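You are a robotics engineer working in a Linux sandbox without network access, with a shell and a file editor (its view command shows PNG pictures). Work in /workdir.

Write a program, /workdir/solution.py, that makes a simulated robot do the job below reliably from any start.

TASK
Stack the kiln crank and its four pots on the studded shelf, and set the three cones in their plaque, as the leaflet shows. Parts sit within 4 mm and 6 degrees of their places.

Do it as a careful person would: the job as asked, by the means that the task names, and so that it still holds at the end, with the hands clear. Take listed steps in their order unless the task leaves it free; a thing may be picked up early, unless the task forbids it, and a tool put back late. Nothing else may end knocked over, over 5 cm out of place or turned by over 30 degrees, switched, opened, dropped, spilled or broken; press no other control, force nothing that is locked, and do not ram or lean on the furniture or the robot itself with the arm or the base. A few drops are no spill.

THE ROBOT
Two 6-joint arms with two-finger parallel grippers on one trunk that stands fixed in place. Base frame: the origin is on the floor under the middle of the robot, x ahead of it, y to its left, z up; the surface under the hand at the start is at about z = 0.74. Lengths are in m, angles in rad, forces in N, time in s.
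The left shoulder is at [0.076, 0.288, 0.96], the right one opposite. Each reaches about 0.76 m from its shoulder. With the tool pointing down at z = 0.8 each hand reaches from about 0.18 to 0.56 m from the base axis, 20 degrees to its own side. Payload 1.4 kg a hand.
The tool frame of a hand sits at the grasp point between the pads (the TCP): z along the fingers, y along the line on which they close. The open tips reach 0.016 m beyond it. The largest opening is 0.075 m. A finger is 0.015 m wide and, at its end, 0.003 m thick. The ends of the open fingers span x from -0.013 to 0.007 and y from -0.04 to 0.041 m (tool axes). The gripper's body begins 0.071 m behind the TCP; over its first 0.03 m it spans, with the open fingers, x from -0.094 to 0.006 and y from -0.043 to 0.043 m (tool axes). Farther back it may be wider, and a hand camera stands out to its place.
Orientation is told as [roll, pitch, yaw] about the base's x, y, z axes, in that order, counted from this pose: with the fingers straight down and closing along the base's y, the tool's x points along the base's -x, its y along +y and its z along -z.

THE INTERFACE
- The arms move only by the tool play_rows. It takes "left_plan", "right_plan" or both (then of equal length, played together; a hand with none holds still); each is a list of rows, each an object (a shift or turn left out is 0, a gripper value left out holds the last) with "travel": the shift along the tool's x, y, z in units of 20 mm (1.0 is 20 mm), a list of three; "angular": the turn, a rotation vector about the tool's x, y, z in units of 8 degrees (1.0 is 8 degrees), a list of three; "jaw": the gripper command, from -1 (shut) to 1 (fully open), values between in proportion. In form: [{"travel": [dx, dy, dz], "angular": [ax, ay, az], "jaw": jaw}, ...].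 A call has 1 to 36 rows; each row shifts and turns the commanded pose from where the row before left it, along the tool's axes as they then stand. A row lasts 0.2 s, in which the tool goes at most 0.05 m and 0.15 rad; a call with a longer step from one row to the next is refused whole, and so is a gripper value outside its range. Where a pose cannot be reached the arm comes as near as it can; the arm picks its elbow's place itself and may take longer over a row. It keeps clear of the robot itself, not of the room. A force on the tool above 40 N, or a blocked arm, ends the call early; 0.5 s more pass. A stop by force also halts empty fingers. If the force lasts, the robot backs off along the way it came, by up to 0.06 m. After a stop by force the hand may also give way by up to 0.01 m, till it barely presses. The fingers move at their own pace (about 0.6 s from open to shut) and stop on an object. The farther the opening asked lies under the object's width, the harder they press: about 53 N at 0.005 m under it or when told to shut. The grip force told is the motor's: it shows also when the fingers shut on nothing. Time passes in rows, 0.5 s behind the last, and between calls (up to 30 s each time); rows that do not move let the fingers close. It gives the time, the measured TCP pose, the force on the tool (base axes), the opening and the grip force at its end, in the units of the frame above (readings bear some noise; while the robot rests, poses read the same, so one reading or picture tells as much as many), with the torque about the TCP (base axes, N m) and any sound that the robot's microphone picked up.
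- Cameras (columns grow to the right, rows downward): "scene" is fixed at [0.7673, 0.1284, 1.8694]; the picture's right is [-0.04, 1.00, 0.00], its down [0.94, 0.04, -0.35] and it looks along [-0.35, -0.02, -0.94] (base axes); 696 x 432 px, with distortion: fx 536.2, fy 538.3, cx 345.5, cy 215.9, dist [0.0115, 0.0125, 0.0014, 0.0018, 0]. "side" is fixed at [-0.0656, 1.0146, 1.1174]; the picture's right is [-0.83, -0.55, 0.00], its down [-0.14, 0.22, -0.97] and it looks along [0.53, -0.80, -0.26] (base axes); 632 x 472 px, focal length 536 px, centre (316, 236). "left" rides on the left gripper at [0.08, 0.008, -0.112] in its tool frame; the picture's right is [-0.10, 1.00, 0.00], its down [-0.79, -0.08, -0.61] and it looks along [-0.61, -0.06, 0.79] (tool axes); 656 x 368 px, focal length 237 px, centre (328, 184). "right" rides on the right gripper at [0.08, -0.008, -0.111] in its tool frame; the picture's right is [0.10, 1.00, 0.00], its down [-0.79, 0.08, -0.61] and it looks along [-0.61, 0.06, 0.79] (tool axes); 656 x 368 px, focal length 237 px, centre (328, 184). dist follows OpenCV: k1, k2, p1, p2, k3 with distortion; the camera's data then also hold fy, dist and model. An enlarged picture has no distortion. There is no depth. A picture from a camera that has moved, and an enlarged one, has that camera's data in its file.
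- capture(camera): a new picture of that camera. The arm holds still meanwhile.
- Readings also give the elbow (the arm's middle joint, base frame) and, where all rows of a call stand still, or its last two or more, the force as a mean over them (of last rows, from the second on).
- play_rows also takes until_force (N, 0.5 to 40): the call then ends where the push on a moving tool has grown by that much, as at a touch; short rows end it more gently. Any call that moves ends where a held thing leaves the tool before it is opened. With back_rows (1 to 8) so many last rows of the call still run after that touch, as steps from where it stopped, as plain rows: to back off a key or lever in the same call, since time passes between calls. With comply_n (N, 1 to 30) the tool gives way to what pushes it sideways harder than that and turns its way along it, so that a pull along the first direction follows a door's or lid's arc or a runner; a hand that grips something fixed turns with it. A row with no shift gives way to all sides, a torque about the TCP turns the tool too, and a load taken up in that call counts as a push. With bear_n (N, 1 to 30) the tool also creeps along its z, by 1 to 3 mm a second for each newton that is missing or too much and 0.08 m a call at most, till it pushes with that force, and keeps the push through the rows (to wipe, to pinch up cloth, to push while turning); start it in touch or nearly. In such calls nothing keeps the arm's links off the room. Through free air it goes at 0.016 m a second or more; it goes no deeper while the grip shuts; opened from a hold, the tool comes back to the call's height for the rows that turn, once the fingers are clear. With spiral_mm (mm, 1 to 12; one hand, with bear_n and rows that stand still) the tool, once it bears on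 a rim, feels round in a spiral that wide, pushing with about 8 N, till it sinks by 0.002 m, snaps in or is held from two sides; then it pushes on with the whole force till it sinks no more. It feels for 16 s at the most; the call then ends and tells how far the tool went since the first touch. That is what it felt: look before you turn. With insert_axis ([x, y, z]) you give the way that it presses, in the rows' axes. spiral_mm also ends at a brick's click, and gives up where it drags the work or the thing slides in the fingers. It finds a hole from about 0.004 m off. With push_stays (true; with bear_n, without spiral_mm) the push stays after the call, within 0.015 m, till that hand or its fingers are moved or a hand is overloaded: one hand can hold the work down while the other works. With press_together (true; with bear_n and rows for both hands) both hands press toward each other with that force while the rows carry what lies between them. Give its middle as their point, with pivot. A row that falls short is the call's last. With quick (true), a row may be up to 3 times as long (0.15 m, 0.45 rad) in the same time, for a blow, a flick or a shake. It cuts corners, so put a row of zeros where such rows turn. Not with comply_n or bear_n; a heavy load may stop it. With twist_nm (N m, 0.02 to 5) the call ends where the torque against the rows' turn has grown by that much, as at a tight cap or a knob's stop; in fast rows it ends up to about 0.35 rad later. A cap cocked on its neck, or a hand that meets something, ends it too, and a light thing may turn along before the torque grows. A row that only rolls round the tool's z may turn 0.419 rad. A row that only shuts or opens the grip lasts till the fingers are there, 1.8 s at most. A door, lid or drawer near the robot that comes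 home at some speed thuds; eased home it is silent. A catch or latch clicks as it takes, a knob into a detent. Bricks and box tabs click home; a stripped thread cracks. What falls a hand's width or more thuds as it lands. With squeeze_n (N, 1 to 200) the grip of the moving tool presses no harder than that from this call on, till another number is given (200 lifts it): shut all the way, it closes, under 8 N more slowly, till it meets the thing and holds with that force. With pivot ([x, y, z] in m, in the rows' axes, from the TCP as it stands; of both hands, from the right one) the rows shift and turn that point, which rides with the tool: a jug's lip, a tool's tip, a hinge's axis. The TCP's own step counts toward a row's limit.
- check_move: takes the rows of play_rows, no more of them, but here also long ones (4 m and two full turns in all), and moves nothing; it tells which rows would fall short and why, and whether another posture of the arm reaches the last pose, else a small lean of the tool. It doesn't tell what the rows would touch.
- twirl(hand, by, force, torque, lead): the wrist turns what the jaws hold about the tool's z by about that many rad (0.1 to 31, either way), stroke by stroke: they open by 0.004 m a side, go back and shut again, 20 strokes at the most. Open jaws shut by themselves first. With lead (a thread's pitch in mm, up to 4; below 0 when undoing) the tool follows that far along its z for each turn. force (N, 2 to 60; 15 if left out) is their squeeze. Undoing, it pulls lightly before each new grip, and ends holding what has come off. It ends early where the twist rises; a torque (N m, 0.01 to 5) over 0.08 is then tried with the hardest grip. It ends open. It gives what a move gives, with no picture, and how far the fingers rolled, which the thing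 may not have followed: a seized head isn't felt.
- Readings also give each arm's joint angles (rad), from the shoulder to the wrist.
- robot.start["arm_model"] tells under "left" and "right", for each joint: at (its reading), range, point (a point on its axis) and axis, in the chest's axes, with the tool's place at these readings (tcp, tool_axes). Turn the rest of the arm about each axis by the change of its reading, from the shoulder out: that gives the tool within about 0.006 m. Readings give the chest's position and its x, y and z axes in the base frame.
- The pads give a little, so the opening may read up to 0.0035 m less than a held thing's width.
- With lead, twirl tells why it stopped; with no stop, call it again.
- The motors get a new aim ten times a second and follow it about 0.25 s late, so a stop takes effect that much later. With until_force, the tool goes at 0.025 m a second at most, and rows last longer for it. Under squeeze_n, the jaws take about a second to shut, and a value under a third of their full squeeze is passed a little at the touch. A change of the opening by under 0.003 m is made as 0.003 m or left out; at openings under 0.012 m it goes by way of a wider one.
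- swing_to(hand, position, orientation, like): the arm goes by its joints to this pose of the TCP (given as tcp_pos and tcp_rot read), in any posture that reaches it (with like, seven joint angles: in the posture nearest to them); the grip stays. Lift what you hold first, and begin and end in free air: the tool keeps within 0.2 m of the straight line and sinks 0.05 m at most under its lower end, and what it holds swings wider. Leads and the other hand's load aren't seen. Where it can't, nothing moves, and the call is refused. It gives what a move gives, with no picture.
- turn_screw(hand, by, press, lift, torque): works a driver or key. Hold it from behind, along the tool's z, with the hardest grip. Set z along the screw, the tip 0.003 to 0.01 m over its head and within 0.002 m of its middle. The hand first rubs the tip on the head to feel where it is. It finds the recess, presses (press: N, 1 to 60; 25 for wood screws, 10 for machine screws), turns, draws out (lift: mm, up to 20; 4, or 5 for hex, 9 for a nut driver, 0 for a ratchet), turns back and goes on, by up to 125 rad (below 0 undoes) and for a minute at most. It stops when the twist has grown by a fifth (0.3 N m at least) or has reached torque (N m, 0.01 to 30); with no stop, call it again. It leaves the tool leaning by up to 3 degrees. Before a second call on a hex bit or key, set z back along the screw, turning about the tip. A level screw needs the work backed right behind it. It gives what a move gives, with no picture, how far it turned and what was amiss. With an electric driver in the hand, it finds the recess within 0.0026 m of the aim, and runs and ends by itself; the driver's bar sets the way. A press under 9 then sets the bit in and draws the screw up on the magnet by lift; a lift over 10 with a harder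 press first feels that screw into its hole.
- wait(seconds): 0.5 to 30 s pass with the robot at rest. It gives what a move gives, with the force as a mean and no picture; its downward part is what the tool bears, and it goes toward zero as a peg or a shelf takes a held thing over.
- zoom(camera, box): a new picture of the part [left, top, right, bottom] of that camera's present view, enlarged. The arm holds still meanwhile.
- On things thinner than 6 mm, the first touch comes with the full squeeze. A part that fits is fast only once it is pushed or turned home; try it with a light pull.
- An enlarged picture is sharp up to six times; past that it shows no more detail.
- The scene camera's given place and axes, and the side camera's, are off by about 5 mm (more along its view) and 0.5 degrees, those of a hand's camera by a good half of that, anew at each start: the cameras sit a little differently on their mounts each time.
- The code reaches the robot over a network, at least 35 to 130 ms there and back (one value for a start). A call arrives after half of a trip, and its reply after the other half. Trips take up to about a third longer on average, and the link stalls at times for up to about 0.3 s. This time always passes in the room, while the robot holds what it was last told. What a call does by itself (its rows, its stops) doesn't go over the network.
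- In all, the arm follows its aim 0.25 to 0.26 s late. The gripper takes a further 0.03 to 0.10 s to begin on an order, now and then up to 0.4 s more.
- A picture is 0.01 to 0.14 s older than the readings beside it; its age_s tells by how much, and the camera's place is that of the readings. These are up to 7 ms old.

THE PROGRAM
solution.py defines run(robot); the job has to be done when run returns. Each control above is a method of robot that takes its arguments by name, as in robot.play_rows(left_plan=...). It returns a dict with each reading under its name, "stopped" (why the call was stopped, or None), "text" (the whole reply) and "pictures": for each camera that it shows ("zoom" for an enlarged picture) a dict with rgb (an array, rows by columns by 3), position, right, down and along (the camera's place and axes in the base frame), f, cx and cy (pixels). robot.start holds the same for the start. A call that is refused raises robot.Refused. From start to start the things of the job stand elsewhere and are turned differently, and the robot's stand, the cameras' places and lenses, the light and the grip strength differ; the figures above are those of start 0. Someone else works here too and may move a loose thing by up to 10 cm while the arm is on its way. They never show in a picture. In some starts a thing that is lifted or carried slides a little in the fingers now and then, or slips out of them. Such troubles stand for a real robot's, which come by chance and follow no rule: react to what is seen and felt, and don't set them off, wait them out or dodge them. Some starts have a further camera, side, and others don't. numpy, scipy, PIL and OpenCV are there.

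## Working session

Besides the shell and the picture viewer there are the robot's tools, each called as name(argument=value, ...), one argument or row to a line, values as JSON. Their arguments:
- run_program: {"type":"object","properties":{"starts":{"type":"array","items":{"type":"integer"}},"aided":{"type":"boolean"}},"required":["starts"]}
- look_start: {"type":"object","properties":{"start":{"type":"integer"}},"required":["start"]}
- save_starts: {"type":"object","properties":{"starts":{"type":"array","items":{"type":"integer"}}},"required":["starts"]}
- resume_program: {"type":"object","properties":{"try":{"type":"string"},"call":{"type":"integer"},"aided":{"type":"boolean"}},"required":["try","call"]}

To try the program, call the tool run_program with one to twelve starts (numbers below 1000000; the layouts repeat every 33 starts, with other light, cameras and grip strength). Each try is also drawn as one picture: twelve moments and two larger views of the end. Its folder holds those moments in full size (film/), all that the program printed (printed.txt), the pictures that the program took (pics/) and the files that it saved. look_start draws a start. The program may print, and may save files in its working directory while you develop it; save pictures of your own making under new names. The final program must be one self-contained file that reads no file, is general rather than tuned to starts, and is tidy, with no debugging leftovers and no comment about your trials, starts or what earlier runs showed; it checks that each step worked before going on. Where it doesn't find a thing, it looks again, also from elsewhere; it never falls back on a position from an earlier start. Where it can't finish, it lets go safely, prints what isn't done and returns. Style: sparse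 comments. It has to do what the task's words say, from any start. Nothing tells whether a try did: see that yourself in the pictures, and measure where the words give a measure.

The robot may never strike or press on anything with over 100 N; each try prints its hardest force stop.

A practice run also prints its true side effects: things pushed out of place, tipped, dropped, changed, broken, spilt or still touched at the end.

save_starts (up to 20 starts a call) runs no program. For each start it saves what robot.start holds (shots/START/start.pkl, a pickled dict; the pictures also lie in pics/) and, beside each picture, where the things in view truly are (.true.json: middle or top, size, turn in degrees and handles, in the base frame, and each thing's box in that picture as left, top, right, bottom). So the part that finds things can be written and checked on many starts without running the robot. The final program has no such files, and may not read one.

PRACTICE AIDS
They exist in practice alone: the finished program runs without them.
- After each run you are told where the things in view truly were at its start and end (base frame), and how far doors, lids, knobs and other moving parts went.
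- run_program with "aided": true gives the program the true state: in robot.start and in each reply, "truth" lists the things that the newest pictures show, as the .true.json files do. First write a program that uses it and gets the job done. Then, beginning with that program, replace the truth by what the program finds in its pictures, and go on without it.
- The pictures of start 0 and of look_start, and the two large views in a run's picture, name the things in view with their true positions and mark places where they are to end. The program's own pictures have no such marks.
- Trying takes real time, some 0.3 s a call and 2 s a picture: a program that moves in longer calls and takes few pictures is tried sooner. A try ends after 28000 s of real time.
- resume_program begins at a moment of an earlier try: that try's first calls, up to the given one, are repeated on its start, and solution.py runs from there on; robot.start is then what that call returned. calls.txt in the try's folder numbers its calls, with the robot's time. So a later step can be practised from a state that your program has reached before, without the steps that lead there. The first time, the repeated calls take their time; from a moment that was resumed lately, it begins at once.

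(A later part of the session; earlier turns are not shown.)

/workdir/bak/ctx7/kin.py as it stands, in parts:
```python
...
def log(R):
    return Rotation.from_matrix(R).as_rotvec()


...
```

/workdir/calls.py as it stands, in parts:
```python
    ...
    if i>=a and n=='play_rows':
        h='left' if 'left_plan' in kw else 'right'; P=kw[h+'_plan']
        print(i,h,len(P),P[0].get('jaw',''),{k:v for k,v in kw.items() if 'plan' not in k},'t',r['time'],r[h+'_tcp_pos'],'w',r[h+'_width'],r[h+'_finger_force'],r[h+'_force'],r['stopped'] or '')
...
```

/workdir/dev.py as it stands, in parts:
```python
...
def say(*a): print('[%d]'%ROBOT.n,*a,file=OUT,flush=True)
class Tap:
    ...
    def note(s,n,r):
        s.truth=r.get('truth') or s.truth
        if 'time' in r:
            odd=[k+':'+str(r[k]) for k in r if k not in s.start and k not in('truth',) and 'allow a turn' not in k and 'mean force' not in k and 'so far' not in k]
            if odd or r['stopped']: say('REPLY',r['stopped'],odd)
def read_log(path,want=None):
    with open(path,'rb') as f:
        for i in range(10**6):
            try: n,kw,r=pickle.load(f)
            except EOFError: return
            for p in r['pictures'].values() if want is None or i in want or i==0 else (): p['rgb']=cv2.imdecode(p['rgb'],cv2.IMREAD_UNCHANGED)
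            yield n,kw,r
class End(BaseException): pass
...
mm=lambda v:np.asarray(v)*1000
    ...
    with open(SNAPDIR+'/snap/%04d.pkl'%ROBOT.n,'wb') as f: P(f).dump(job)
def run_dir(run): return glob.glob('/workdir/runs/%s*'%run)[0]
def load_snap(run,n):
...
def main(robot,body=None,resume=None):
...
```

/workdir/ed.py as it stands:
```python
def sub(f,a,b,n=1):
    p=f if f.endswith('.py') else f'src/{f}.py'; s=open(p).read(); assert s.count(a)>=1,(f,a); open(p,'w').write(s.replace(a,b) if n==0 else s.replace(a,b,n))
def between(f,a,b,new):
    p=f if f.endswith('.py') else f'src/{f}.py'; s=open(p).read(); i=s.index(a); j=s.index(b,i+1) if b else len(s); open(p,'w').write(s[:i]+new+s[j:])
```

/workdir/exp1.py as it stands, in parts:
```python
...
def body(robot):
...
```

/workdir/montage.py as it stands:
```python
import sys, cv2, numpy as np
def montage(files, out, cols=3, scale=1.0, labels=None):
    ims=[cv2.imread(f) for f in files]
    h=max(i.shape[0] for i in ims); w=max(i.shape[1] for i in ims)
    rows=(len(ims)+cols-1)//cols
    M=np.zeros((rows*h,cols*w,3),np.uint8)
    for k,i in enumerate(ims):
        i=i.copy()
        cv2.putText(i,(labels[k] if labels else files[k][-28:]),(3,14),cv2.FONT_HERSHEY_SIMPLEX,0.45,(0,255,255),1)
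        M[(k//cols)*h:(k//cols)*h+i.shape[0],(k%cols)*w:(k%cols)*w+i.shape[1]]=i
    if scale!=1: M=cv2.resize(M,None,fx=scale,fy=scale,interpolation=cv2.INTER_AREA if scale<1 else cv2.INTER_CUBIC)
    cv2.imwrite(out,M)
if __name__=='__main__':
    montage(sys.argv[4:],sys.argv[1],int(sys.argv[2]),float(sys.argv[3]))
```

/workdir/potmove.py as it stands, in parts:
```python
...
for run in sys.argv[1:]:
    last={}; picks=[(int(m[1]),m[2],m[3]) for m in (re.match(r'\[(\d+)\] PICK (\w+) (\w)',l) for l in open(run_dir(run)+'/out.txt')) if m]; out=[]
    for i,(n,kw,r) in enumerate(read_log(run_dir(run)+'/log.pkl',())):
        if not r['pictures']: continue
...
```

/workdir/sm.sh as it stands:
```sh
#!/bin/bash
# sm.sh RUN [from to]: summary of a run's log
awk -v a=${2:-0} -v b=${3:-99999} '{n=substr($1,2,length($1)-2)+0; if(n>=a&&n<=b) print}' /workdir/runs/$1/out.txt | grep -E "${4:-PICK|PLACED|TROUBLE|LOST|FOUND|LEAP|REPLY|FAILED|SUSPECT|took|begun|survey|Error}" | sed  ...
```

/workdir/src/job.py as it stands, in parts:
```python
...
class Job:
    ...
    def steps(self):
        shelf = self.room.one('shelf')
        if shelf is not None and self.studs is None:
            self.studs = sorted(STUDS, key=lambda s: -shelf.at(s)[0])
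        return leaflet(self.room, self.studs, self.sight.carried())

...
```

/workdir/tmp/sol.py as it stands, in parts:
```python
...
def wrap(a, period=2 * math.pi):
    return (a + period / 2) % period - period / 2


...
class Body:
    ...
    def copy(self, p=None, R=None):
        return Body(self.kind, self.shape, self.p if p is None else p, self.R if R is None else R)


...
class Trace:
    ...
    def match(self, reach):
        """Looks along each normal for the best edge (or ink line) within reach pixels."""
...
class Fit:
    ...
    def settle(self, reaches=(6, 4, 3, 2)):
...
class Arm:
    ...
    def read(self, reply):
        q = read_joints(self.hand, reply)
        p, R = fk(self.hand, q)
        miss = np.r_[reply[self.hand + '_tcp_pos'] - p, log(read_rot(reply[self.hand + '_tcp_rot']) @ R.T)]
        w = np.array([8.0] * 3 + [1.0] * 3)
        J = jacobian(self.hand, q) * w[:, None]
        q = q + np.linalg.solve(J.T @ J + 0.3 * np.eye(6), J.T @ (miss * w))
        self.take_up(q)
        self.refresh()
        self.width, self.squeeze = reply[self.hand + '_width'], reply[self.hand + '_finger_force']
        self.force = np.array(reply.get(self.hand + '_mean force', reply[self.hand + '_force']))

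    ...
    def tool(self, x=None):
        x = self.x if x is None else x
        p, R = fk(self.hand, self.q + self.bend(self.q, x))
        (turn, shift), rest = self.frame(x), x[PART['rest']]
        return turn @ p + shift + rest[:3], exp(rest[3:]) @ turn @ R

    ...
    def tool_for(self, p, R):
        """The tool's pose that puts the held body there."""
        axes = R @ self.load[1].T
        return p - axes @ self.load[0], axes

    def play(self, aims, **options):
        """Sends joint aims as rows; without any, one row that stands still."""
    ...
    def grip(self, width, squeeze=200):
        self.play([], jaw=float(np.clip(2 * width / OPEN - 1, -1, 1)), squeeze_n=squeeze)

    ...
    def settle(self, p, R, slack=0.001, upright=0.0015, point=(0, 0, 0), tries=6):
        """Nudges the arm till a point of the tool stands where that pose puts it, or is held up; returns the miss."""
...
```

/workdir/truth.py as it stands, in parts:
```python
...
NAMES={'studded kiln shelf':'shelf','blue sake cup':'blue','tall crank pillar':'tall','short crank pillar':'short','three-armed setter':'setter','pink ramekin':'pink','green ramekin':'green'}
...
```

resume_program(
  try="018_start4",
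  call=319,
  aided=true,
)

```text
start 4: the program ran to its end; ended at 525 s after 11 calls; force stops 0; side effects: none; picture: runs/019_start4/film.png
truly, at the start (base frame, m): studded kiln shelf middle [0.525, 0.2, 0.752], turned -90.0 degrees; blue sake cup middle [0.585, -0.146, 0.768], turned -75.0 degrees; tall crank pillar middle [0.455, 0.067, 0.785], turned 52.0 degrees; tall crank pillar middle [0.378, -0.127, 0.785], turned -50.0 degrees; tall crank pillar middle [0.497, -0.189, 0.785], turned 106.0 degrees; three-armed setter middle [0.402, 0.447, 0.746], turned 92.0 degrees; pink ramekin middle [0.449, -0.109, 0.755], turned 118.0 degrees; short crank pillar middle [0.524, -0.016, 0.77], turned -127.0 degrees; short crank pillar middle [0.365, 0.001, 0.77], turned 43.0 degrees; short crank pillar middle [0.602, 0.034, 0.77], turned -114.0 degrees; three-armed setter middle [0.568, 0.431, 0.746], turned -91.0 degrees; green ramekin middle [0.342, -0.2, 0.755], turned 168.0 degrees; short crank pillar middle [0.313, 0.331, 0.77], turned -162.0 degrees; short crank pillar middle [0.437, -0.262, 0.77], turned 145.0 degrees; short crank pillar middle [0.435, 0.018, 0.77], turned 168.0 degrees; three-armed setter middle [0.51, 0.679, 0.746], turned -25.0 degrees
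truly, at the end (base frame, m): studded kiln shelf middle [0.525, 0.2, 0.752], turned -90.0 degrees; blue sake cup middle [0.551, 0.189, 0.784], turned -35.0 degrees; tall crank pillar middle [0.618, 0.199, 0.801], turned 89.0 degrees; tall crank pillar middle [0.511, 0.261, 0.801], turned 14.0 degrees; tall crank pillar middle [0.511, 0.138, 0.801], turned 138.0 degrees; three-armed setter middle [0.538, 0.215, 0.832], turned 31.0 degrees; pink ramekin middle [0.565, 0.178, 0.853], turned 175.0 degrees; short crank pillar middle [0.583, 0.27, 0.768], turned -171.0 degrees; short crank pillar middle [0.517, 0.403, 0.753], turned -62.0 degrees; short crank pillar middle [0.602, 0.034, 0.77], turned -114.0 degrees; three-armed setter middle [0.547, 0.283, 0.764], turned -172.0 degrees; green ramekin middle [0.342, -0.2, 0.755], turned 168.0 degrees; short crank pillar middle [0.313, 0.331, 0.77], turned -162.0 degrees; short crank pillar middle [0.437, -0.262, 0.77], turned 145.0 degrees; short crank pillar middle [0.521, 0.191, 0.851], turned -14.0 degrees; three-armed setter middle [0.51, 0.679, 0.746], turned -25.0 degrees
start [('se', [539, 216, 832], 30.0), ('pi', [547, 200, 853], 163.0), ('sh', [618, 200, 868], -112.0), ('sh', [512, 263, 868], 58.0), ('se', [538, 184, 908], 150.0), ('sh', [511, 139, 868], -147.0)]
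320 [0.5216, 0.2416, 0.9182] [0.5213, 0.2417, 0.9174] [-4.2, 0.6, -1.8] []
320 [('se', [539, 216, 832], 30.0), ('pi', [547, 200, 853], 163.0), ('sh', [618, 200, 868], -112.0), ('sh', [512, 263, 868], 58.0), ('se', [538, 185, 899], 150.0), ('sh', [511, 139, 868], -147.0)]
321 [0.5226, 0.2424, 0.9186] [0.5227, 0.2415, 0.9197] [-0.5, -0.9, -2.0] []
321 [('se', [539, 216, 832], 30.0), ('pi', [547, 200, 853], 163.0), ('sh', [618, 200, 868], -112.0), ('sh', [512, 263, 868], 58.0), ('se', [538, 185, 898], 150.0), ('sh', [511, 139, 868], -147.0)]
322 [0.5236, 0.242, 0.9044] [0.5233, 0.2414, 0.9046] [-0.3, -0.5, -0.8] []
322 [('se', [539, 216, 832], 30.0), ('pi', [547, 200, 853], 163.0), ('sh', [619, 200, 868], -112.0), ('sh', [512, 263, 868], 58.0), ('se', [539, 184, 885], 150.0), ('sh', [511, 138, 868], -147.0)]
323 [0.5243, 0.2406, 0.9057] [0.5253, 0.2409, 0.9064] [-3.7, 0.5, -1.3] []
323 [('se', [537, 216, 832], 31.0), ('pi', [538, 189, 855], 151.0), ('sh', [617, 201, 869], -95.0), ('sh', [510, 263, 869], 56.0), ('se', [537, 184, 886], 150.0), ('sh', [509, 137, 868], 106.0)]
324 [0.5245, 0.2407, 0.9405] [0.5252, 0.2394, 0.941] [-1.7, -0.4, -1.1] ['heard']
324 [('se', [538, 215, 832], 31.0), ('pi', [565, 178, 853], 175.0), ('sh', [522, 191, 851], 166.0)]
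```

```bash
cd /workdir && ls runs/019_start4/pics runs/019_start4/film | head -40; cat runs/019_start4/calls.txt | tail -12; python montage.py tmp/a.png 2 1.0 $(ls runs/019_start4/pics/*left.png | tail -4) && echo ok
```

```text
runs/019_start4/film:
00_0s.png
01_38s.png
02_68s.png
03_93s.png
04_127s.png
05_154s.png
06_192s.png
07_233s.png
08_305s.png
09_362s.png
10_450s.png
11_525s.png

runs/019_start4/pics:
358_left.json
358_left.png
360_left.json
360_left.png
362_left.json
362_left.png
364_left.json
364_left.png
366_left.json
366_left.png
368_left.json
368_left.png
319 517.1 s play_rows
320 517.5 s capture
321 518.8 s play_rows
322 518.8 s capture
323 519.8 s play_rows
324 519.9 s capture
325 521.5 s play_rows
326 521.6 s capture
327 522.4 s play_rows
328 522.5 s capture
329 524.5 s play_rows
330 524.5 s capture
ok
```

View /workdir/tmp/a.png

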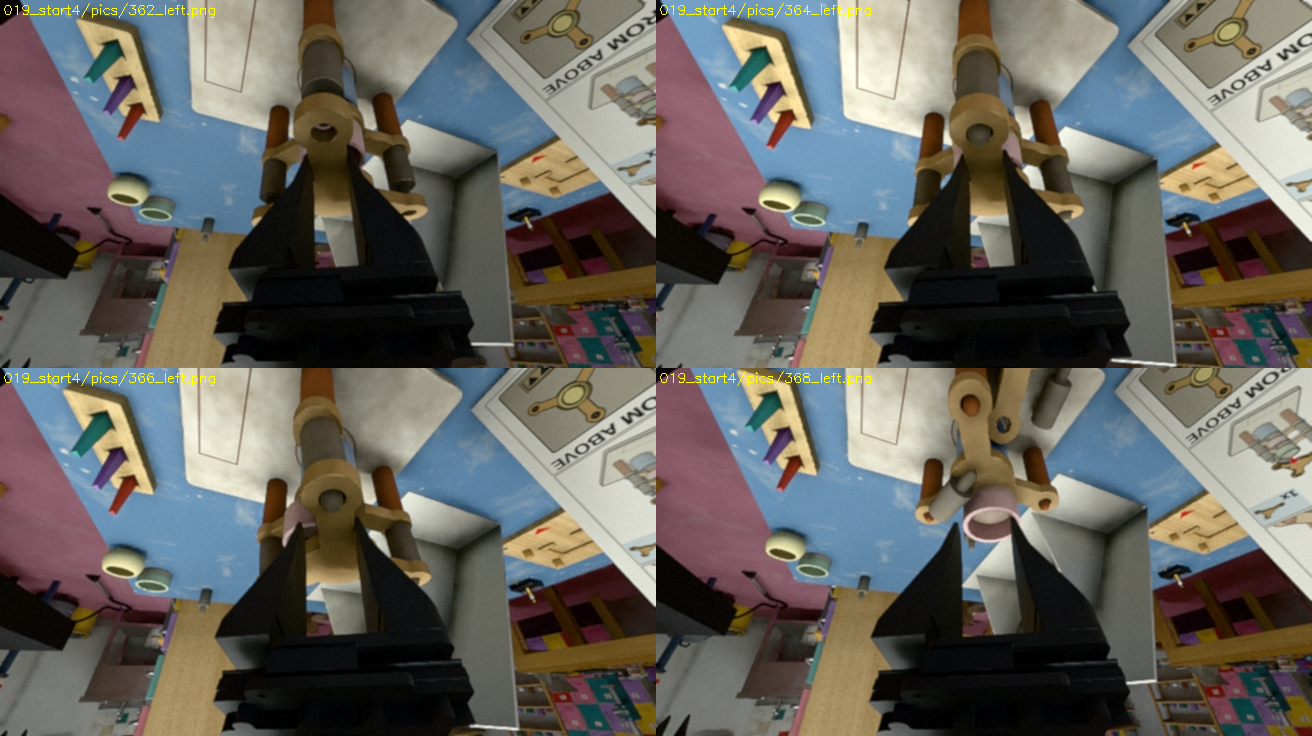

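```bash
cd /workdir && cat > rattle.py <<'E'
# spins of placed pillars (truth) as a sign of rattling, per step
import sys,re,numpy as np; from dev import read_log,run_dir; from truth import NAMES
from kin import *
for run in sys.argv[1:]:
    txt=open(run_dir(run)+'/out.txt').read().split('\n')
    picks=[(int(m[1]),m[2],m[3],m[4]) for m in (re.match(r'\[(\d+)\] PICK (\w+) (\w).*tilt (\d+)',l) for l in txt) if m]
    seen=[]; ev={}; rel={}; prev=None
    for i,(n,kw,r) in enumerate(read_log(run_dir(run)+'/log.pkl',())):
        doing=([p for p in picks if p[0]<i] or [(0,'','','')])[-1]
        if n=='play_rows':
            h='left' if 'left_plan' in kw else 'right'
            if kw.get('squeeze_n')==200 and prev and prev[h+'_finger_force']>5: rel[doing]=(i,(np.array(r[h+'_tcp_pos'])-prev[h+'_tcp_pos'])*1000,prev[h+'_force'])
            prev=r
        if not r['pictures']: continue
        for t in r.get('truth') or []:
            k=NAMES.get(t['name']); c=np.array(t['centre'])*1000
            if k not in('tall','short') or min(abs(c[2]-z) for z in(801,868,920))>1.5: continue
            s=next((s for s in seen if np.linalg.norm(s[0]-c)<6),None)
            if s is None: seen.append([c,t['yaw'],i]); continue
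            d=abs((t['yaw']-s[1]+180)%360-180)
            if d>2.5 and s[2]>=doing[0]-2: ev.setdefault(doing,[]).append('%d:%d'%((801,868,920).index(min((801,868,920),key=lambda z:abs(z-c[2]))),d))
            s[:]=c,t['yaw'],i
    for p in picks:
        if p in rel and (p[1]=='setter' or len(ev.get(p,[]))>1): print(run[4:],p,'jump',rel[p][1].round(1),'F',rel[p][2],' '.join(ev.get(p,[])[:9]))
E
python rattle.py 017_start{1,2,3,5,6,13} 018_start{4,6,7,8,9,10,13,19}
```

```text
start1 (143, 'setter', 'l', '46') jump [ 0.4 -0.4 -0.3] F [1.7, 0.8, 0.8] 
start1 (308, 'setter', 'l', '50') jump [1.5 0.5 1. ] F [0.2, 0.7, 2.2] 
start1 (532, 'setter', 'l', '50') jump [ 0.1 -0.7  0.4] F [-1.0, -0.5, 0.1] 
start2 (159, 'setter', 'r', '50') jump [0.3 0.1 0.4] F [-1.7, -0.9, 2.2] 
start2 (320, 'setter', 'l', '41') jump [-0.5 -1.6 -0.3] F [-5.2, 1.4, -0.3] 
start2 (527, 'setter', 'l', '41') jump [-0.4 -0.3 -0.1] F [1.3, -0.2, 2.5] 
start3 (151, 'setter', 'l', '20') jump [-0.7  0.3 -1.3] F [-0.1, 0.6, 1.3] 
start3 (299, 'setter', 'l', '41') jump [ 0.3  0.4 -0.6] F [3.2, -1.6, 3.2] 
start3 (460, 'setter', 'l', '41') jump [-0.2  0.4 -0.5] F [3.6, -0.7, 3.0] 
start5 (141, 'setter', 'l', '0') jump [-0.1 -0.2  0.1] F [-1.6, 1.0, 0.4] 
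start5 (285, 'setter', 'l', '10') jump [-0.1  0.1  0.2] F [1.5, 0.9, 2.9] 
start5 (433, 'setter', 'l', '20') jump [ 0.3  1.3 -1.3] F [-2.4, -0.1, 0.7] 
start6 (159, 'setter', 'l', '41') jump [ 0.9  0.  -1.5] F [-0.5, 0.1, 1.4] 
start6 (325, 'setter', 'l', '41') jump [0.  0.2 0. ] F [1.5, 0.3, 2.8] 
start6 (489, 'setter', 'l', '46') jump [ 0.3  0.4 -2.8] F [-0.2, -1.0, 1.9] 
start13 (143, 'setter', 'l', '46') jump [ 0.4 -0.4 -0.3] F [1.7, 0.8, 0.8] 
start13 (308, 'setter', 'l', '50') jump [1.5 0.5 1. ] F [0.2, 0.7, 2.2] 
start13 (532, 'setter', 'l', '50') jump [ 0.1 -0.7  0.4] F [-1.0, -0.5, 0.1] 
start4 (150, 'setter', 'l', '10') jump [ 2.5 -0.7  0.5] F [-6.5, 0.4, -1.9] 
start4 (297, 'setter', 'l', '20') jump [ 2.  -0.5  1.8] F [0.4, 0.0, 0.9] 0:8 1:44 1:72 1:45
start4 (443, 'setter', 'l', '28') jump [2.1 0.1 0.2] F [5.1, -0.1, 1.0] 
start6 (146, 'setter', 'l', '41') jump [ 2.2 -1.3  1.4] F [-3.9, 1.1, 0.3] 
start6 (299, 'setter', 'l', '41') jump [ 2.1 -0.4  1.5] F [-1.1, 0.0, -0.5] 
start6 (456, 'setter', 'l', '46') jump [1.2 0.1 2.6] F [1.3, -0.4, -1.0] 
start7 (198, 'setter', 'l', '0') jump [ 0.2 -0.1 -0.1] F [-0.4, -0.1, -0.9] 
start7 (350, 'setter', 'l', '28') jump [ 0.9 -0.4  0. ] F [2.4, 0.0, 1.3] 1:5
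start7 (515, 'setter', 'r', '35') jump [3.2 3.6 6.3] F [1.4, 0.1, -1.6] 
start8 (149, 'setter', 'l', '0') jump [ 0.1 -0.5 -1.2] F [1.0, -0.2, 0.5] 
start8 (299, 'setter', 'l', '10') jump [ 2.3 -0.8 -0.2] F [-0.2, 0.1, -1.2] 
start8 (472, 'setter', 'l', '35') jump [2.1 0.  3. ] F [-1.5, 1.3, -2.1] 
start9 (198, 'setter', 'l', '35') jump [5.  1.6 3.2] F [-0.8, 0.4, -0.3] 
start9 (230, 'setter', 'l', '35') jump [ 0.9 -0.1  0.5] F [0.1, -0.3, -0.6] 
start9 (258, 'setter', 'l', '35') jump [ 2.3 -0.2  2.4] F [-0.4, 0.3, -1.3] 
start9 (429, 'setter', 'l', '41') jump [ 2.7 -0.1  1.2] F [0.1, 0.0, -1.3] 
start9 (567, 'setter', 'l', '50') jump [ 2.4 -0.4  1.6] F [-4.8, 1.3, -0.4] 
start10 (151, 'setter', 'l', '28') jump [ 2.4 -2.  -0.5] F [0.3, -0.6, -0.5] 
start10 (314, 'setter', 'l', '46') jump [ 0.  -0.6 -0.2] F [2.4, -2.1, 2.7] 
start10 (460, 'setter', 'l', '50') jump [ 1.9 -0.9  1.4] F [-0.4, -0.5, -0.2] 
start13 (148, 'setter', 'l', '46') jump [ 5.6 -2.5  5.9] F [-2.8, 0.3, -1.6] 
start13 (294, 'setter', 'l', '50') jump [ 4.4 -1.2  6.4] F [-1.1, -0.5, -1.0] 0:4 0:6 0:13
start13 (783, 'setter', 'l', '46') jump [ 3.1 -1.8  5.4] F [2.9, -1.5, 0.2] 1:24
start19 (160, 'setter', 'l', '20') jump [ 2.5 -1.   1.7] F [1.0, 0.3, -0.2] 
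start19 (382, 'setter', 'l', '28') jump [2.5 0.2 0.6] F [1.9, -0.4, -0.6] 
start19 (546, 'setter', 'l', '28') jump [ 4.2 -1.9  4.5] F [0.8, 0.8, -1.4] 
```

```bash
cd /workdir && sed -i "s#def run_dir(run): return glob.glob('/workdir/runs/%s\*'%run)\[0\]#def run_dir(run): return sorted(glob.glob('/workdir/runs/%s*'%run),key=len)[0]#" dev.py && cat > exp5.py <<'E'
# repeated set-downs of the second setter with different releases
import sys; sys.path.insert(0,'/workdir')
import dev; from dev import *
from truth import NAMES
def state(robot,arm):
    r=robot.capture(camera=arm.hand); S=[]
    for t in r['truth']:
        k=NAMES[t['name']]; c=np.array(t['centre'])*1000
        if k in('pink','green','tall','short','setter') and c[2]>795: S.append((k,c,t['yaw']))
    return S
def diff(A,B):
    out=[]
    for k,c,y in A:
        m=[(np.linalg.norm(c-c2),c2,y2) for k2,c2,y2 in B if k2==k]
        if not m: continue
        d,c2,y2=min(m,key=lambda x:x[0]); dy=(y2-y+180)%360-180
        if k=='setter' and c[2]>870: out.append('top%s'%(c2-c).round().astype(int).tolist()+'z%d'%round(c[2]))
        elif d>1.8 or abs(dy)>2.5: out.append('%s%d:%.0f/%d'%(k[:2],c[2],d,dy))
    return ' '.join(out)
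def make(plan,seed=0):
    def experiment(job,arm,robot):
        rng=np.random.default_rng(seed); body=arm.held; goal=[g for g,p in job.steps() if p is None][0]
        R=rz(goal.yaw+wrap(body.yaw-goal.yaw+0,2*math.pi/3)*0+round((body.yaw-goal.yaw)/(2*math.pi/3))*2*math.pi/3)
        loaded,bare=arm.droop.copy(),arm.bare_droop.copy()
        for n,v in enumerate(plan):
            off=np.r_[rng.normal(0,0.0007,2),0]
            over=lambda h:arm.tool_for(goal.p+off+h*UP,R)
            arm.droop=loaded; arm.shift(*over(0.010),gain=0); A0=state(robot,arm)
            arm.shift(*over(0.0),pace=0.15,gain=0)
            if v!='hover':
                arm.droop=bare; arm.shift(*over({'press':-0.002,'hard':-0.010,'soft':-0.002}[v]),pace=0.15,gain=0)
            A=state(robot,arm); p0=arm.tool()[0]; F=arm.force.copy()
            if v=='soft': arm.play([],jaw=-1,squeeze_n=3)
            arm.play([],jaw=2*0.031/OPEN-1,squeeze_n=200); p1=arm.tool()[0]
            B=state(robot,arm); robot.wait(seconds=1.5); C=state(robot,arm)
            say('EXP',n,v,'off',mm(off[:2]),'F',F,'jump',mm(p1-p0),'| down',diff(A0,A).replace('top','t'),'| open',diff(A,B),'| later',diff(B,C))
            if not any(k=='setter' and abs(c[2]-884)<2 for k,c,y in C): say('EXPLODED'); break
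            arm.droop=bare; held=arm.held; arm.held=None; arm.shift(*arm.tool_for(goal.p,R),gain=0); arm.held=held
            arm.play([],jaw=-1,squeeze_n=45); D=state(robot,arm)
            if diff(C,D).count(':'): say('EXP    grip',diff(C,D))
        raise End()
    return experiment
def run(robot,run,call,plan,seed=0):
    exp=make(plan,seed); box={}
    f=Arm.shift
    def shift(arm,p,R,pace=0.4,**k):
        if pace==0.15 and not box.get('on') and arm.held is not None and arm.held.kind=='setter':
            f(arm,p,R,pace,**k); box['on']=1; exp(box['job'],arm,dev.ROBOT)
        return f(arm,p,R,pace,**k)
    Arm.shift=shift
    g=Job.place
    def place(job,*a): box['job']=job; return g(job,*a)
    Job.place=place
    dev.main(robot,resume=(run,call))
E
ls runs/018_start4/snap | sed -n '17,24p' | tr '\n' ' '
cat > solution.py <<'E'
import sys; sys.path.insert(0,'/workdir')
import exp5
def run(robot): exp5.run(robot,'018_start4',311,['press']*6+['hard']*6+['soft']*6+['hover']*8)
E
```

```text
0264.pkl 0277.pkl 0297.pkl 0311.pkl 0326.pkl 0345.pkl 0357.pkl 0371.pkl 
```

resume_program(
  try="018_start4",
  call=311,
  aided=true,
)

```text
start 4: the program ran to its end; ended at 768 s after 319 calls; force stops 0; side effects: crank setter is still touched; picture: runs/020_start4/film.png
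truly, at the start (base frame, m): studded kiln shelf middle [0.525, 0.2, 0.752], turned -90.0 degrees; blue sake cup middle [0.585, -0.146, 0.768], turned -75.0 degrees; tall crank pillar middle [0.455, 0.067, 0.785], turned 52.0 degrees; tall crank pillar middle [0.378, -0.127, 0.785], turned -50.0 degrees; tall crank pillar middle [0.497, -0.189, 0.785], turned 106.0 degrees; three-armed setter middle [0.402, 0.447, 0.746], turned 92.0 degrees; pink ramekin middle [0.449, -0.109, 0.755], turned 118.0 degrees; short crank pillar middle [0.524, -0.016, 0.77], turned -127.0 degrees; short crank pillar middle [0.365, 0.001, 0.77], turned 43.0 degrees; short crank pillar middle [0.602, 0.034, 0.77], turned -114.0 degrees; three-armed setter middle [0.568, 0.431, 0.746], turned -91.0 degrees; green ramekin middle [0.342, -0.2, 0.755], turned 168.0 degrees; short crank pillar middle [0.313, 0.331, 0.77], turned -162.0 degrees; short crank pillar middle [0.437, -0.262, 0.77], turned 145.0 degrees; short crank pillar middle [0.435, 0.018, 0.77], turned 168.0 degrees; three-armed setter middle [0.51, 0.679, 0.746], turned -25.0 degrees
truly, at the end (base frame, m): studded kiln shelf middle [0.525, 0.2, 0.752], turned -90.0 degrees; blue sake cup middle [0.548, 0.201, 0.784], turned -30.0 degrees; tall crank pillar middle [0.618, 0.2, 0.801], turned 61.0 degrees; tall crank pillar middle [0.51, 0.262, 0.801], turned 29.0 degrees; tall crank pillar middle [0.511, 0.138, 0.801], turned 132.0 degrees; three-armed setter middle [0.538, 0.216, 0.832], turned 30.0 degrees; pink ramekin middle [0.541, 0.199, 0.853], turned 160.0 degrees; short crank pillar middle [0.619, 0.2, 0.868], turned -76.0 degrees; short crank pillar middle [0.511, 0.262, 0.868], turned 78.0 degrees; short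 crank pillar middle [0.602, 0.034, 0.77], turned -114.0 degrees; three-armed setter middle [0.539, 0.184, 0.884], turned 150.0 degrees; green ramekin middle [0.342, -0.2, 0.755], turned 168.0 degrees; short crank pillar middle [0.313, 0.331, 0.77], turned -162.0 degrees; short crank pillar middle [0.437, -0.262, 0.77], turned 145.0 degrees; short crank pillar middle [0.511, 0.138, 0.868], turned -172.0 degrees; three-armed setter middle [0.51, 0.679, 0.746], turned -25.0 degrees
dev abort
```

```bash
cd /workdir; ./sm.sh 020_start4 0 9999 "EXP"
```

```text
[18] EXP 0 press off [0.1 -0.1] F [0.3 -0.7 -0.6] jump [-0. -0.2 -0.4] | down t[0, -1, -7]z892 | open top[0, 0, -1]z885 | later top[0, 0, 0]z884
[30] EXP 1 press off [0.4 0.1] F [-0.9 0.1 4.1] jump [-0.6 0.2 -2.8] | down t[0, 0, -7]z891 | open top[0, 0, 0]z884 | later top[0, 0, 0]z884
[42] EXP 2 press off [-0.4 0.3] F [1.3 0.4 0.5] jump [-0. -0.2 -0.2] | down t[2, 0, -10]z894 | open top[-1, 0, 0]z884 | later top[0, 0, 0]z884
[54] EXP 3 press off [0.9 0.7] F [0.6 0.8 2.4] jump [-1.2 0.5 -2.4] | down t[0, 0, -8]z892 | open top[0, 0, 0]z884 | later top[0, 0, 0]z884
[66] EXP 4 press off [-0.5 -0.9] F [3.5 0.7 6.2] jump [-0.4 0. -1.8] | down t[1, -1, -7]z891 | open top[0, 0, 0]z884 | later top[0, 0, 0]z884
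[78] EXP 5 press off [-0.4 0. ] F [1.6 0.4 0.9] jump [-0.8 -0.1 -0. ] | down t[1, 1, -9]z893 | open top[-1, 0, 0]z884 | later top[0, 0, 0]z884
[90] EXP 6 hard off [-1.6 -0.2] F [1.8 0.4 6. ] jump [-2.6 0.4 -7.5] | down t[0, -1, -8]z892 | open top[0, 0, 0]z884 | later top[0, 0, 0]z884
[102] EXP 7 hard off [-0.9 -0.5] F [3.2 0.8 7.8] jump [-1.4 0.1 -4.2] | down t[-1, 0, -7]z891 | open top[0, 0, 0]z884 | later top[0, 0, 0]z884
[114] EXP 8 hard off [-0.4 -0.2] F [1.7 0.9 7.3] jump [-1.2 0.2 -7.7] | down t[1, 0, -7]z891 | open top[0, 0, 0]z884 | later top[0, 0, 0]z884
[126] EXP 9 hard off [0.3 0.7] F [1.1 1.6 5.1] jump [-0.4 0.1 -5.8] | down t[0, 1, -7]z891 | open top[0, 0, 0]z884 | later top[0, 0, 0]z884
[138] EXP 10 hard off [-0.1 1. ] F [0. 1.7 6.8] jump [-1.1 0.2 -9.2] | down t[0, 0, -9]z893 | open top[0, 0, 0]z884 | later top[0, 0, 0]z884
[150] EXP 11 hard off [-0.5 0.2] F [3.5 0.8 4.9] jump [-0.7 -0.1 -5.5] | down t[2, 0, -7]z891 | open top[0, 0, 0]z884 | later top[0, 0, 0]z884
[163] EXP 12 soft off [0.6 0.1] F [-1.2 -0.1 2.7] jump [-0.2 0.1 -0.7] | down t[0, 0, -10]z894 | open top[0, 0, 0]z884 | later top[0, 0, 0]z884
[176] EXP 13 soft off [-0.5 -0.6] F [2.2 0.1 1. ] jump [-0.2 -0.1 -1.4] | down t[-1, 0, -12]z896 | open top[0, 1, 0]z884 | later top[0, 0, 0]z884
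[189] EXP 14 soft off [-0.3 0.2] F [2.1 0.5 1.8] jump [-0.1 0.1 -1.8] | down t[1, 0, -6]z890 | open top[0, 0, 0]z884 | later top[0, 0, 0]z884
[202] EXP 15 soft off [-0.7 -0.1] F [1.4 -0.9 1.2] jump [-0.1 0.1 0.2] | down t[-1, 0, -8]z892 | open top[1, 0, 0]z884 | later top[0, 0, 0]z884
[215] EXP 16 soft off [-0.1 0.4] F [3.8 0.4 3.9] jump [-0.2 0.5 -1.1] | down t[1, 0, -7]z891 | open top[0, 0, 0]z884 | later top[0, 0, 0]z884
[228] EXP 17 soft off [0.2 0.2] F [0.4 0.5 1.4] jump [-1.1 0.1 -1.4] | down t[2, 0, -7]z891 | open top[0, 0, 0]z884 | later top[0, 0, 0]z884
[239] EXP 18 hover off [-0.5 -0.1] F [2.9 0. 2.8] jump [-0.2 -0.7 -0. ] | down t[0, 0, -7]z891 | open top[0, 0, 0]z884 | later top[0, 0, 0]z884
[250] EXP 19 hover off [0.5 1. ] F [1.6 0.2 0.9] jump [0.4 -0.5 0.2] | down t[2, 1, -11]z895 | open top[0, 0, 0]z884 | later top[0, 0, 0]z884
[261] EXP 20 hover off [-0.9 1.1] F [1.5 -0.9 1.4] jump [0. 0.3 0.2] | down t[1, 0, -7]z891 | open top[0, 0, 0]z884 | later top[0, 0, 0]z884
[272] EXP 21 hover off [0.9 0.5] F [1.4 0.3 -0.1] jump [0. 0. -0.] | down t[0, -1, -8]z892 | open top[0, 0, 0]z884 | later top[0, 0, 0]z884
[283] EXP 22 hover off [0.2 -0.2] F [1.8 1. 0.5] jump [1.4 -1.1 1.1] | down t[0, 1, -10]z894 | open top[0, 0, 0]z884 | later top[0, 0, 0]z884
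[294] EXP 23 hover off [1. 1.4] F [4. -0.1 -0.7] jump [2.3 -1.5 -0.6] | down t[1, 1, -9]z893 | open ta801:2/3 ta801:1/18 pi853:4/-3 sh868:5/28 sh868:2/19 top[5, 3, 3]z884
[305] EXP 24 hover off [1.3 0.9] F [1.4 -0.3 1.6] jump [2.9 -0.3 0.1] | down t[0, 1, -9]z893 | open top[0, 0, 0]z884 | later top[0, 0, 0]z884
[316] EXP 25 hover off [0.3 -0.8] F [-1.7 0.8 -1. ] jump [-0. -0.2 0.2] | down t[1, 0, -11]z895 | open top[0, 0, 0]z884 | later top[0, 0, 0]z884
```

```bash
cd /workdir && grep took runs/020_start4/out.txt; python - <<'E'
from ed import *
sub('exp5.py',"off=np.r_[rng.normal(0,0.0007,2),0]","a=n*2.399; off=0.0028*np.r_[math.cos(a),math.sin(a),0]")
sub('exp5.py',"{'press':-0.002,'hard':-0.010,'soft':-0.002}","{'press':-0.002,'hard':-0.007,'soft':-0.002}")
E
cat > solution.py <<'E'
import sys; sys.path.insert(0,'/workdir')
import exp5
def run(robot): exp5.run(robot,'018_start4',311,['hard']*14+['press']*14+['soft']*14+['hover']*14)
E
```

```text
[319] took 603s
```

resume_program(
  try="018_start4",
  call=311,
  aided=true,
)

```text
start 4: the program ran to its end; ended at 614 s after 126 calls; force stops 0; side effects: none; picture: runs/021_start4/film.png
truly, at the start (base frame, m): studded kiln shelf middle [0.525, 0.2, 0.752], turned -90.0 degrees; blue sake cup middle [0.585, -0.146, 0.768], turned -75.0 degrees; tall crank pillar middle [0.455, 0.067, 0.785], turned 52.0 degrees; tall crank pillar middle [0.378, -0.127, 0.785], turned -50.0 degrees; tall crank pillar middle [0.497, -0.189, 0.785], turned 106.0 degrees; three-armed setter middle [0.402, 0.447, 0.746], turned 92.0 degrees; pink ramekin middle [0.449, -0.109, 0.755], turned 118.0 degrees; short crank pillar middle [0.524, -0.016, 0.77], turned -127.0 degrees; short crank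 pillar middle [0.365, 0.001, 0.77], turned 43.0 degrees; short crank pillar middle [0.602, 0.034, 0.77], turned -114.0 degrees; three-armed setter middle [0.568, 0.431, 0.746], turned -91.0 degrees; green ramekin middle [0.342, -0.2, 0.755], turned 168.0 degrees; short crank pillar middle [0.313, 0.331, 0.77], turned -162.0 degrees; short crank pillar middle [0.437, -0.262, 0.77], turned 145.0 degrees; short crank pillar middle [0.435, 0.018, 0.77], turned 168.0 degrees; three-armed setter middle [0.51, 0.679, 0.746], turned -25.0 degrees
truly, at the end (base frame, m): studded kiln shelf middle [0.525, 0.2, 0.752], turned -90.0 degrees; blue sake cup middle [0.548, 0.202, 0.784], turned -30.0 degrees; tall crank pillar middle [0.621, 0.198, 0.802], turned 91.0 degrees; tall crank pillar middle [0.514, 0.261, 0.802], turned -37.0 degrees; tall crank pillar middle [0.512, 0.136, 0.802], turned 128.0 degrees; three-armed setter middle [0.542, 0.213, 0.834], turned 28.0 degrees; pink ramekin middle [0.533, 0.204, 0.856], turned 141.0 degrees; short crank pillar middle [0.619, 0.188, 0.871], turned -102.0 degrees; short crank pillar middle [0.516, 0.258, 0.872], turned 133.0 degrees; short crank pillar middle [0.602, 0.034, 0.77], turned -114.0 degrees; three-armed setter middle [0.534, 0.178, 0.886], turned 144.0 degrees; green ramekin middle [0.342, -0.2, 0.755], turned 168.0 degrees; short crank pillar middle [0.313, 0.331, 0.77], turned -162.0 degrees; short crank pillar middle [0.437, -0.262, 0.77], turned 145.0 degrees; short crank pillar middle [0.576, 0.134, 0.77], turned -43.0 degrees; three-armed setter middle [0.51, 0.679, 0.746], turned -25.0 degrees
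dev abort
```

```bash
cd /workdir; grep -E "EXP|took|TROUBLE" runs/021_start4/out.txt | sed 's/  */ /g; s/\[ /[/g; s/| down t\[[^]]*\]z[0-9]*/|/; s/| later top\[0, 0, 0\]z884//; s/open top\[0, 0, 0\]z884//'
```

```text
[18] EXP 0 hard off [2.8 0. ] F [-0.5 0.5 3.4] jump [0. -0.1 -2.4] | | open top[0, 1, 0]z884 
[30] EXP 1 hard off [-2.1 1.9] F [2.1 0.1 4.5] jump [-1.7 0.2 -7. ] | | open top[0, 0, -1]z885 
[42] EXP 2 hard off [0.2 -2.8] F [1.2 0. 3.6] jump [0.7 -0. 0.3] | |  
[45] EXP grip ta801:0/-4 pi853:2/2 sh868:1/-4 top[-2, 2, 2]z884 sh868:0/-4
[54] EXP 3 hard off [1.7 2.2] F [-1.7 -1.1 3.9] jump [-0.3 0.4 -3.2] | |  
[66] EXP 4 hard off [-2.8 -0.5] F [2. 0.7 4.8] jump [-2.1 0.1 -4.9] | |  
[78] EXP 5 hard off [2.4 -1.5] F [2.1 0.5 5.9] jump [1.2 -0.3 -1.2] | |  
[81] EXP grip ta801:2/0 sh868:2/-19 sh868:2/-17 top[-3, -1, 1]z884 sh868:1/-8
[90] EXP 6 hard off [-0.7 2.7] F [-3.6 -0.4 0.2] jump [0.7 -0. 0.1] | | open top[0, 0, -1]z885 
[102] EXP 7 hard off [-1.3 -2.5] F [-3.4 0.1 2.9] jump [-0.7 0.1 -3.2] | |  
[114] EXP 8 hard off [2.6 0.9] F [1.9 -0.4 5.3] jump [-0.1 0. -2.8] | |  
[117] EXP grip sh868:2/0 top[-3, -1, 0]z884
[126] EXP 9 hard off [-2.6 1.1] F [3. 0.4 5.2] jump [-1.1 -0.4 -5.1] | down ta801:2/0 sh868:1/3 t[1, 1, -10]z894 | open ta801:1/-14 ta801:2/-1 pi853:9/-7 sh868:2/54 sh868:6/50 top[2, -1, 5]z884 sh868:2/-3 | later ta801:5/28 ta801:4/-29 ta801:1/-5 se833:4/-4 pi861:18/-11 sh870:8/-25 sh874:1/32 top[-2, -5, -2]z889 sh869:121/-74
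[126] EXPLODED
[126] took 338s
```

```bash
cd /workdir && python - <<'E'
from ed import *
between('exp5.py',"        for n,v in enumerate(plan):","        raise End()","""        jaw=lambda w:2*w/OPEN-1; C=None
        for n,(v,size) in enumerate(plan):
            a=n*2.399+seed; off=size*np.r_[math.cos(a),math.sin(a),0]
            over=lambda h:arm.tool_for(goal.p+off+h*UP,R)
            arm.droop=loaded; arm.shift(*over(0.006),gain=0)
            arm.shift(*over(0.0),pace=0.15,gain=0)
            if 'hover' not in v:
                arm.droop=bare; arm.shift(*over(-0.002),pace=0.15,gain=0)
            A=state(robot,arm); p0=arm.tool()[0]; ws=[]
            def g(w,s):
                t=robot.last['time']; arm.play([],jaw=jaw(w),squeeze_n=s); ws.append('%.1f/%.0fN/%.1fs'%(arm.width*1000,arm.squeeze,robot.last['time']-t))
            if 'cage' in v: g(0.0226,45); robot.wait(seconds=0.7)
            if 'slow' in v: g(0,1); g(0.031,1)
            g(0.031,200); p1=arm.tool()[0]
            robot.wait(seconds=1.0); C0,C=C,state(robot,arm)
            say('EXP',n,v,'off',mm(off[:2]),'jump',mm(p1-p0),ws if n%10==0 else '','| pre',diff(C0,A) if C0 else '','| open',diff(A,C))
            top=[(c,y) for k,c,y in C if k=='setter' and abs(c[2]-884)<2]
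            if not top or any(k=='pink' and c[2]>854.5 for k,c,y in C): say('EXPLODED'); break
            arm.droop=bare; held=arm.held; arm.held=None; arm.settle(*arm.tool_for(goal.p,R),0.0008,0.0012,tries=2); arm.held=held
            arm.play([],jaw=-1,squeeze_n=5); arm.play([],jaw=-1,squeeze_n=45)
""")
sub('dev.py',"        if 'time' in r:\n","        if 'time' in r:\n            s.last=r\n")
E
cat > solution.py <<'E'
import sys; sys.path.insert(0,'/workdir')
import exp5
def run(robot): exp5.run(robot,'018_start4',311,[('cage',0.004)]*20+[('slow',0.004)]*20+[('press',0.004)]*20)
E
cat > ex.sh <<'E'
grep -E "EXP|took|TROUBLE" runs/$1/out.txt | sed 's/  */ /g; s/\[ /[/g; s/top\[-\?[01], -\?[01], -\?[01]\]z88[45]//g'
E
chmod +x ex.sh
```

```text
(no output)
```

resume_program(
  try="018_start4",
  call=311,
  aided=true,
)

```text
start 4: the program ran to its end; ended at 1276 s after 748 calls; force stops 0; side effects: crank setter is still touched; picture: runs/022_start4/film.png
truly, at the start (base frame, m): studded kiln shelf middle [0.525, 0.2, 0.752], turned -90.0 degrees; blue sake cup middle [0.585, -0.146, 0.768], turned -75.0 degrees; tall crank pillar middle [0.455, 0.067, 0.785], turned 52.0 degrees; tall crank pillar middle [0.378, -0.127, 0.785], turned -50.0 degrees; tall crank pillar middle [0.497, -0.189, 0.785], turned 106.0 degrees; three-armed setter middle [0.402, 0.447, 0.746], turned 92.0 degrees; pink ramekin middle [0.449, -0.109, 0.755], turned 118.0 degrees; short crank pillar middle [0.524, -0.016, 0.77], turned -127.0 degrees; short crank pillar middle [0.365, 0.001, 0.77], turned 43.0 degrees; short crank pillar middle [0.602, 0.034, 0.77], turned -114.0 degrees; three-armed setter middle [0.568, 0.431, 0.746], turned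 -91.0 degrees; green ramekin middle [0.342, -0.2, 0.755], turned 168.0 degrees; short crank pillar middle [0.313, 0.331, 0.77], turned -162.0 degrees; short crank pillar middle [0.437, -0.262, 0.77], turned 145.0 degrees; short crank pillar middle [0.435, 0.018, 0.77], turned 168.0 degrees; three-armed setter middle [0.51, 0.679, 0.746], turned -25.0 degrees
truly, at the end (base frame, m): studded kiln shelf middle [0.525, 0.2, 0.752], turned -90.0 degrees; blue sake cup middle [0.548, 0.201, 0.784], turned -30.0 degrees; tall crank pillar middle [0.619, 0.199, 0.801], turned 31.0 degrees; tall crank pillar middle [0.512, 0.262, 0.801], turned 32.0 degrees; tall crank pillar middle [0.512, 0.137, 0.801], turned 164.0 degrees; three-armed setter middle [0.539, 0.216, 0.832], turned 30.0 degrees; pink ramekin middle [0.536, 0.209, 0.853], turned -176.0 degrees; short crank pillar middle [0.619, 0.2, 0.868], turned 127.0 degrees; short crank pillar middle [0.511, 0.262, 0.868], turned 151.0 degrees; short crank pillar middle [0.602, 0.034, 0.77], turned -114.0 degrees; three-armed setter middle [0.538, 0.184, 0.884], turned 150.0 degrees; green ramekin middle [0.342, -0.2, 0.755], turned 168.0 degrees; short crank pillar middle [0.313, 0.331, 0.77], turned -162.0 degrees; short crank pillar middle [0.437, -0.262, 0.77], turned 145.0 degrees; short crank pillar middle [0.511, 0.138, 0.868], turned 11.0 degrees; three-armed setter middle [0.51, 0.679, 0.746], turned -25.0 degrees
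dev abort
```

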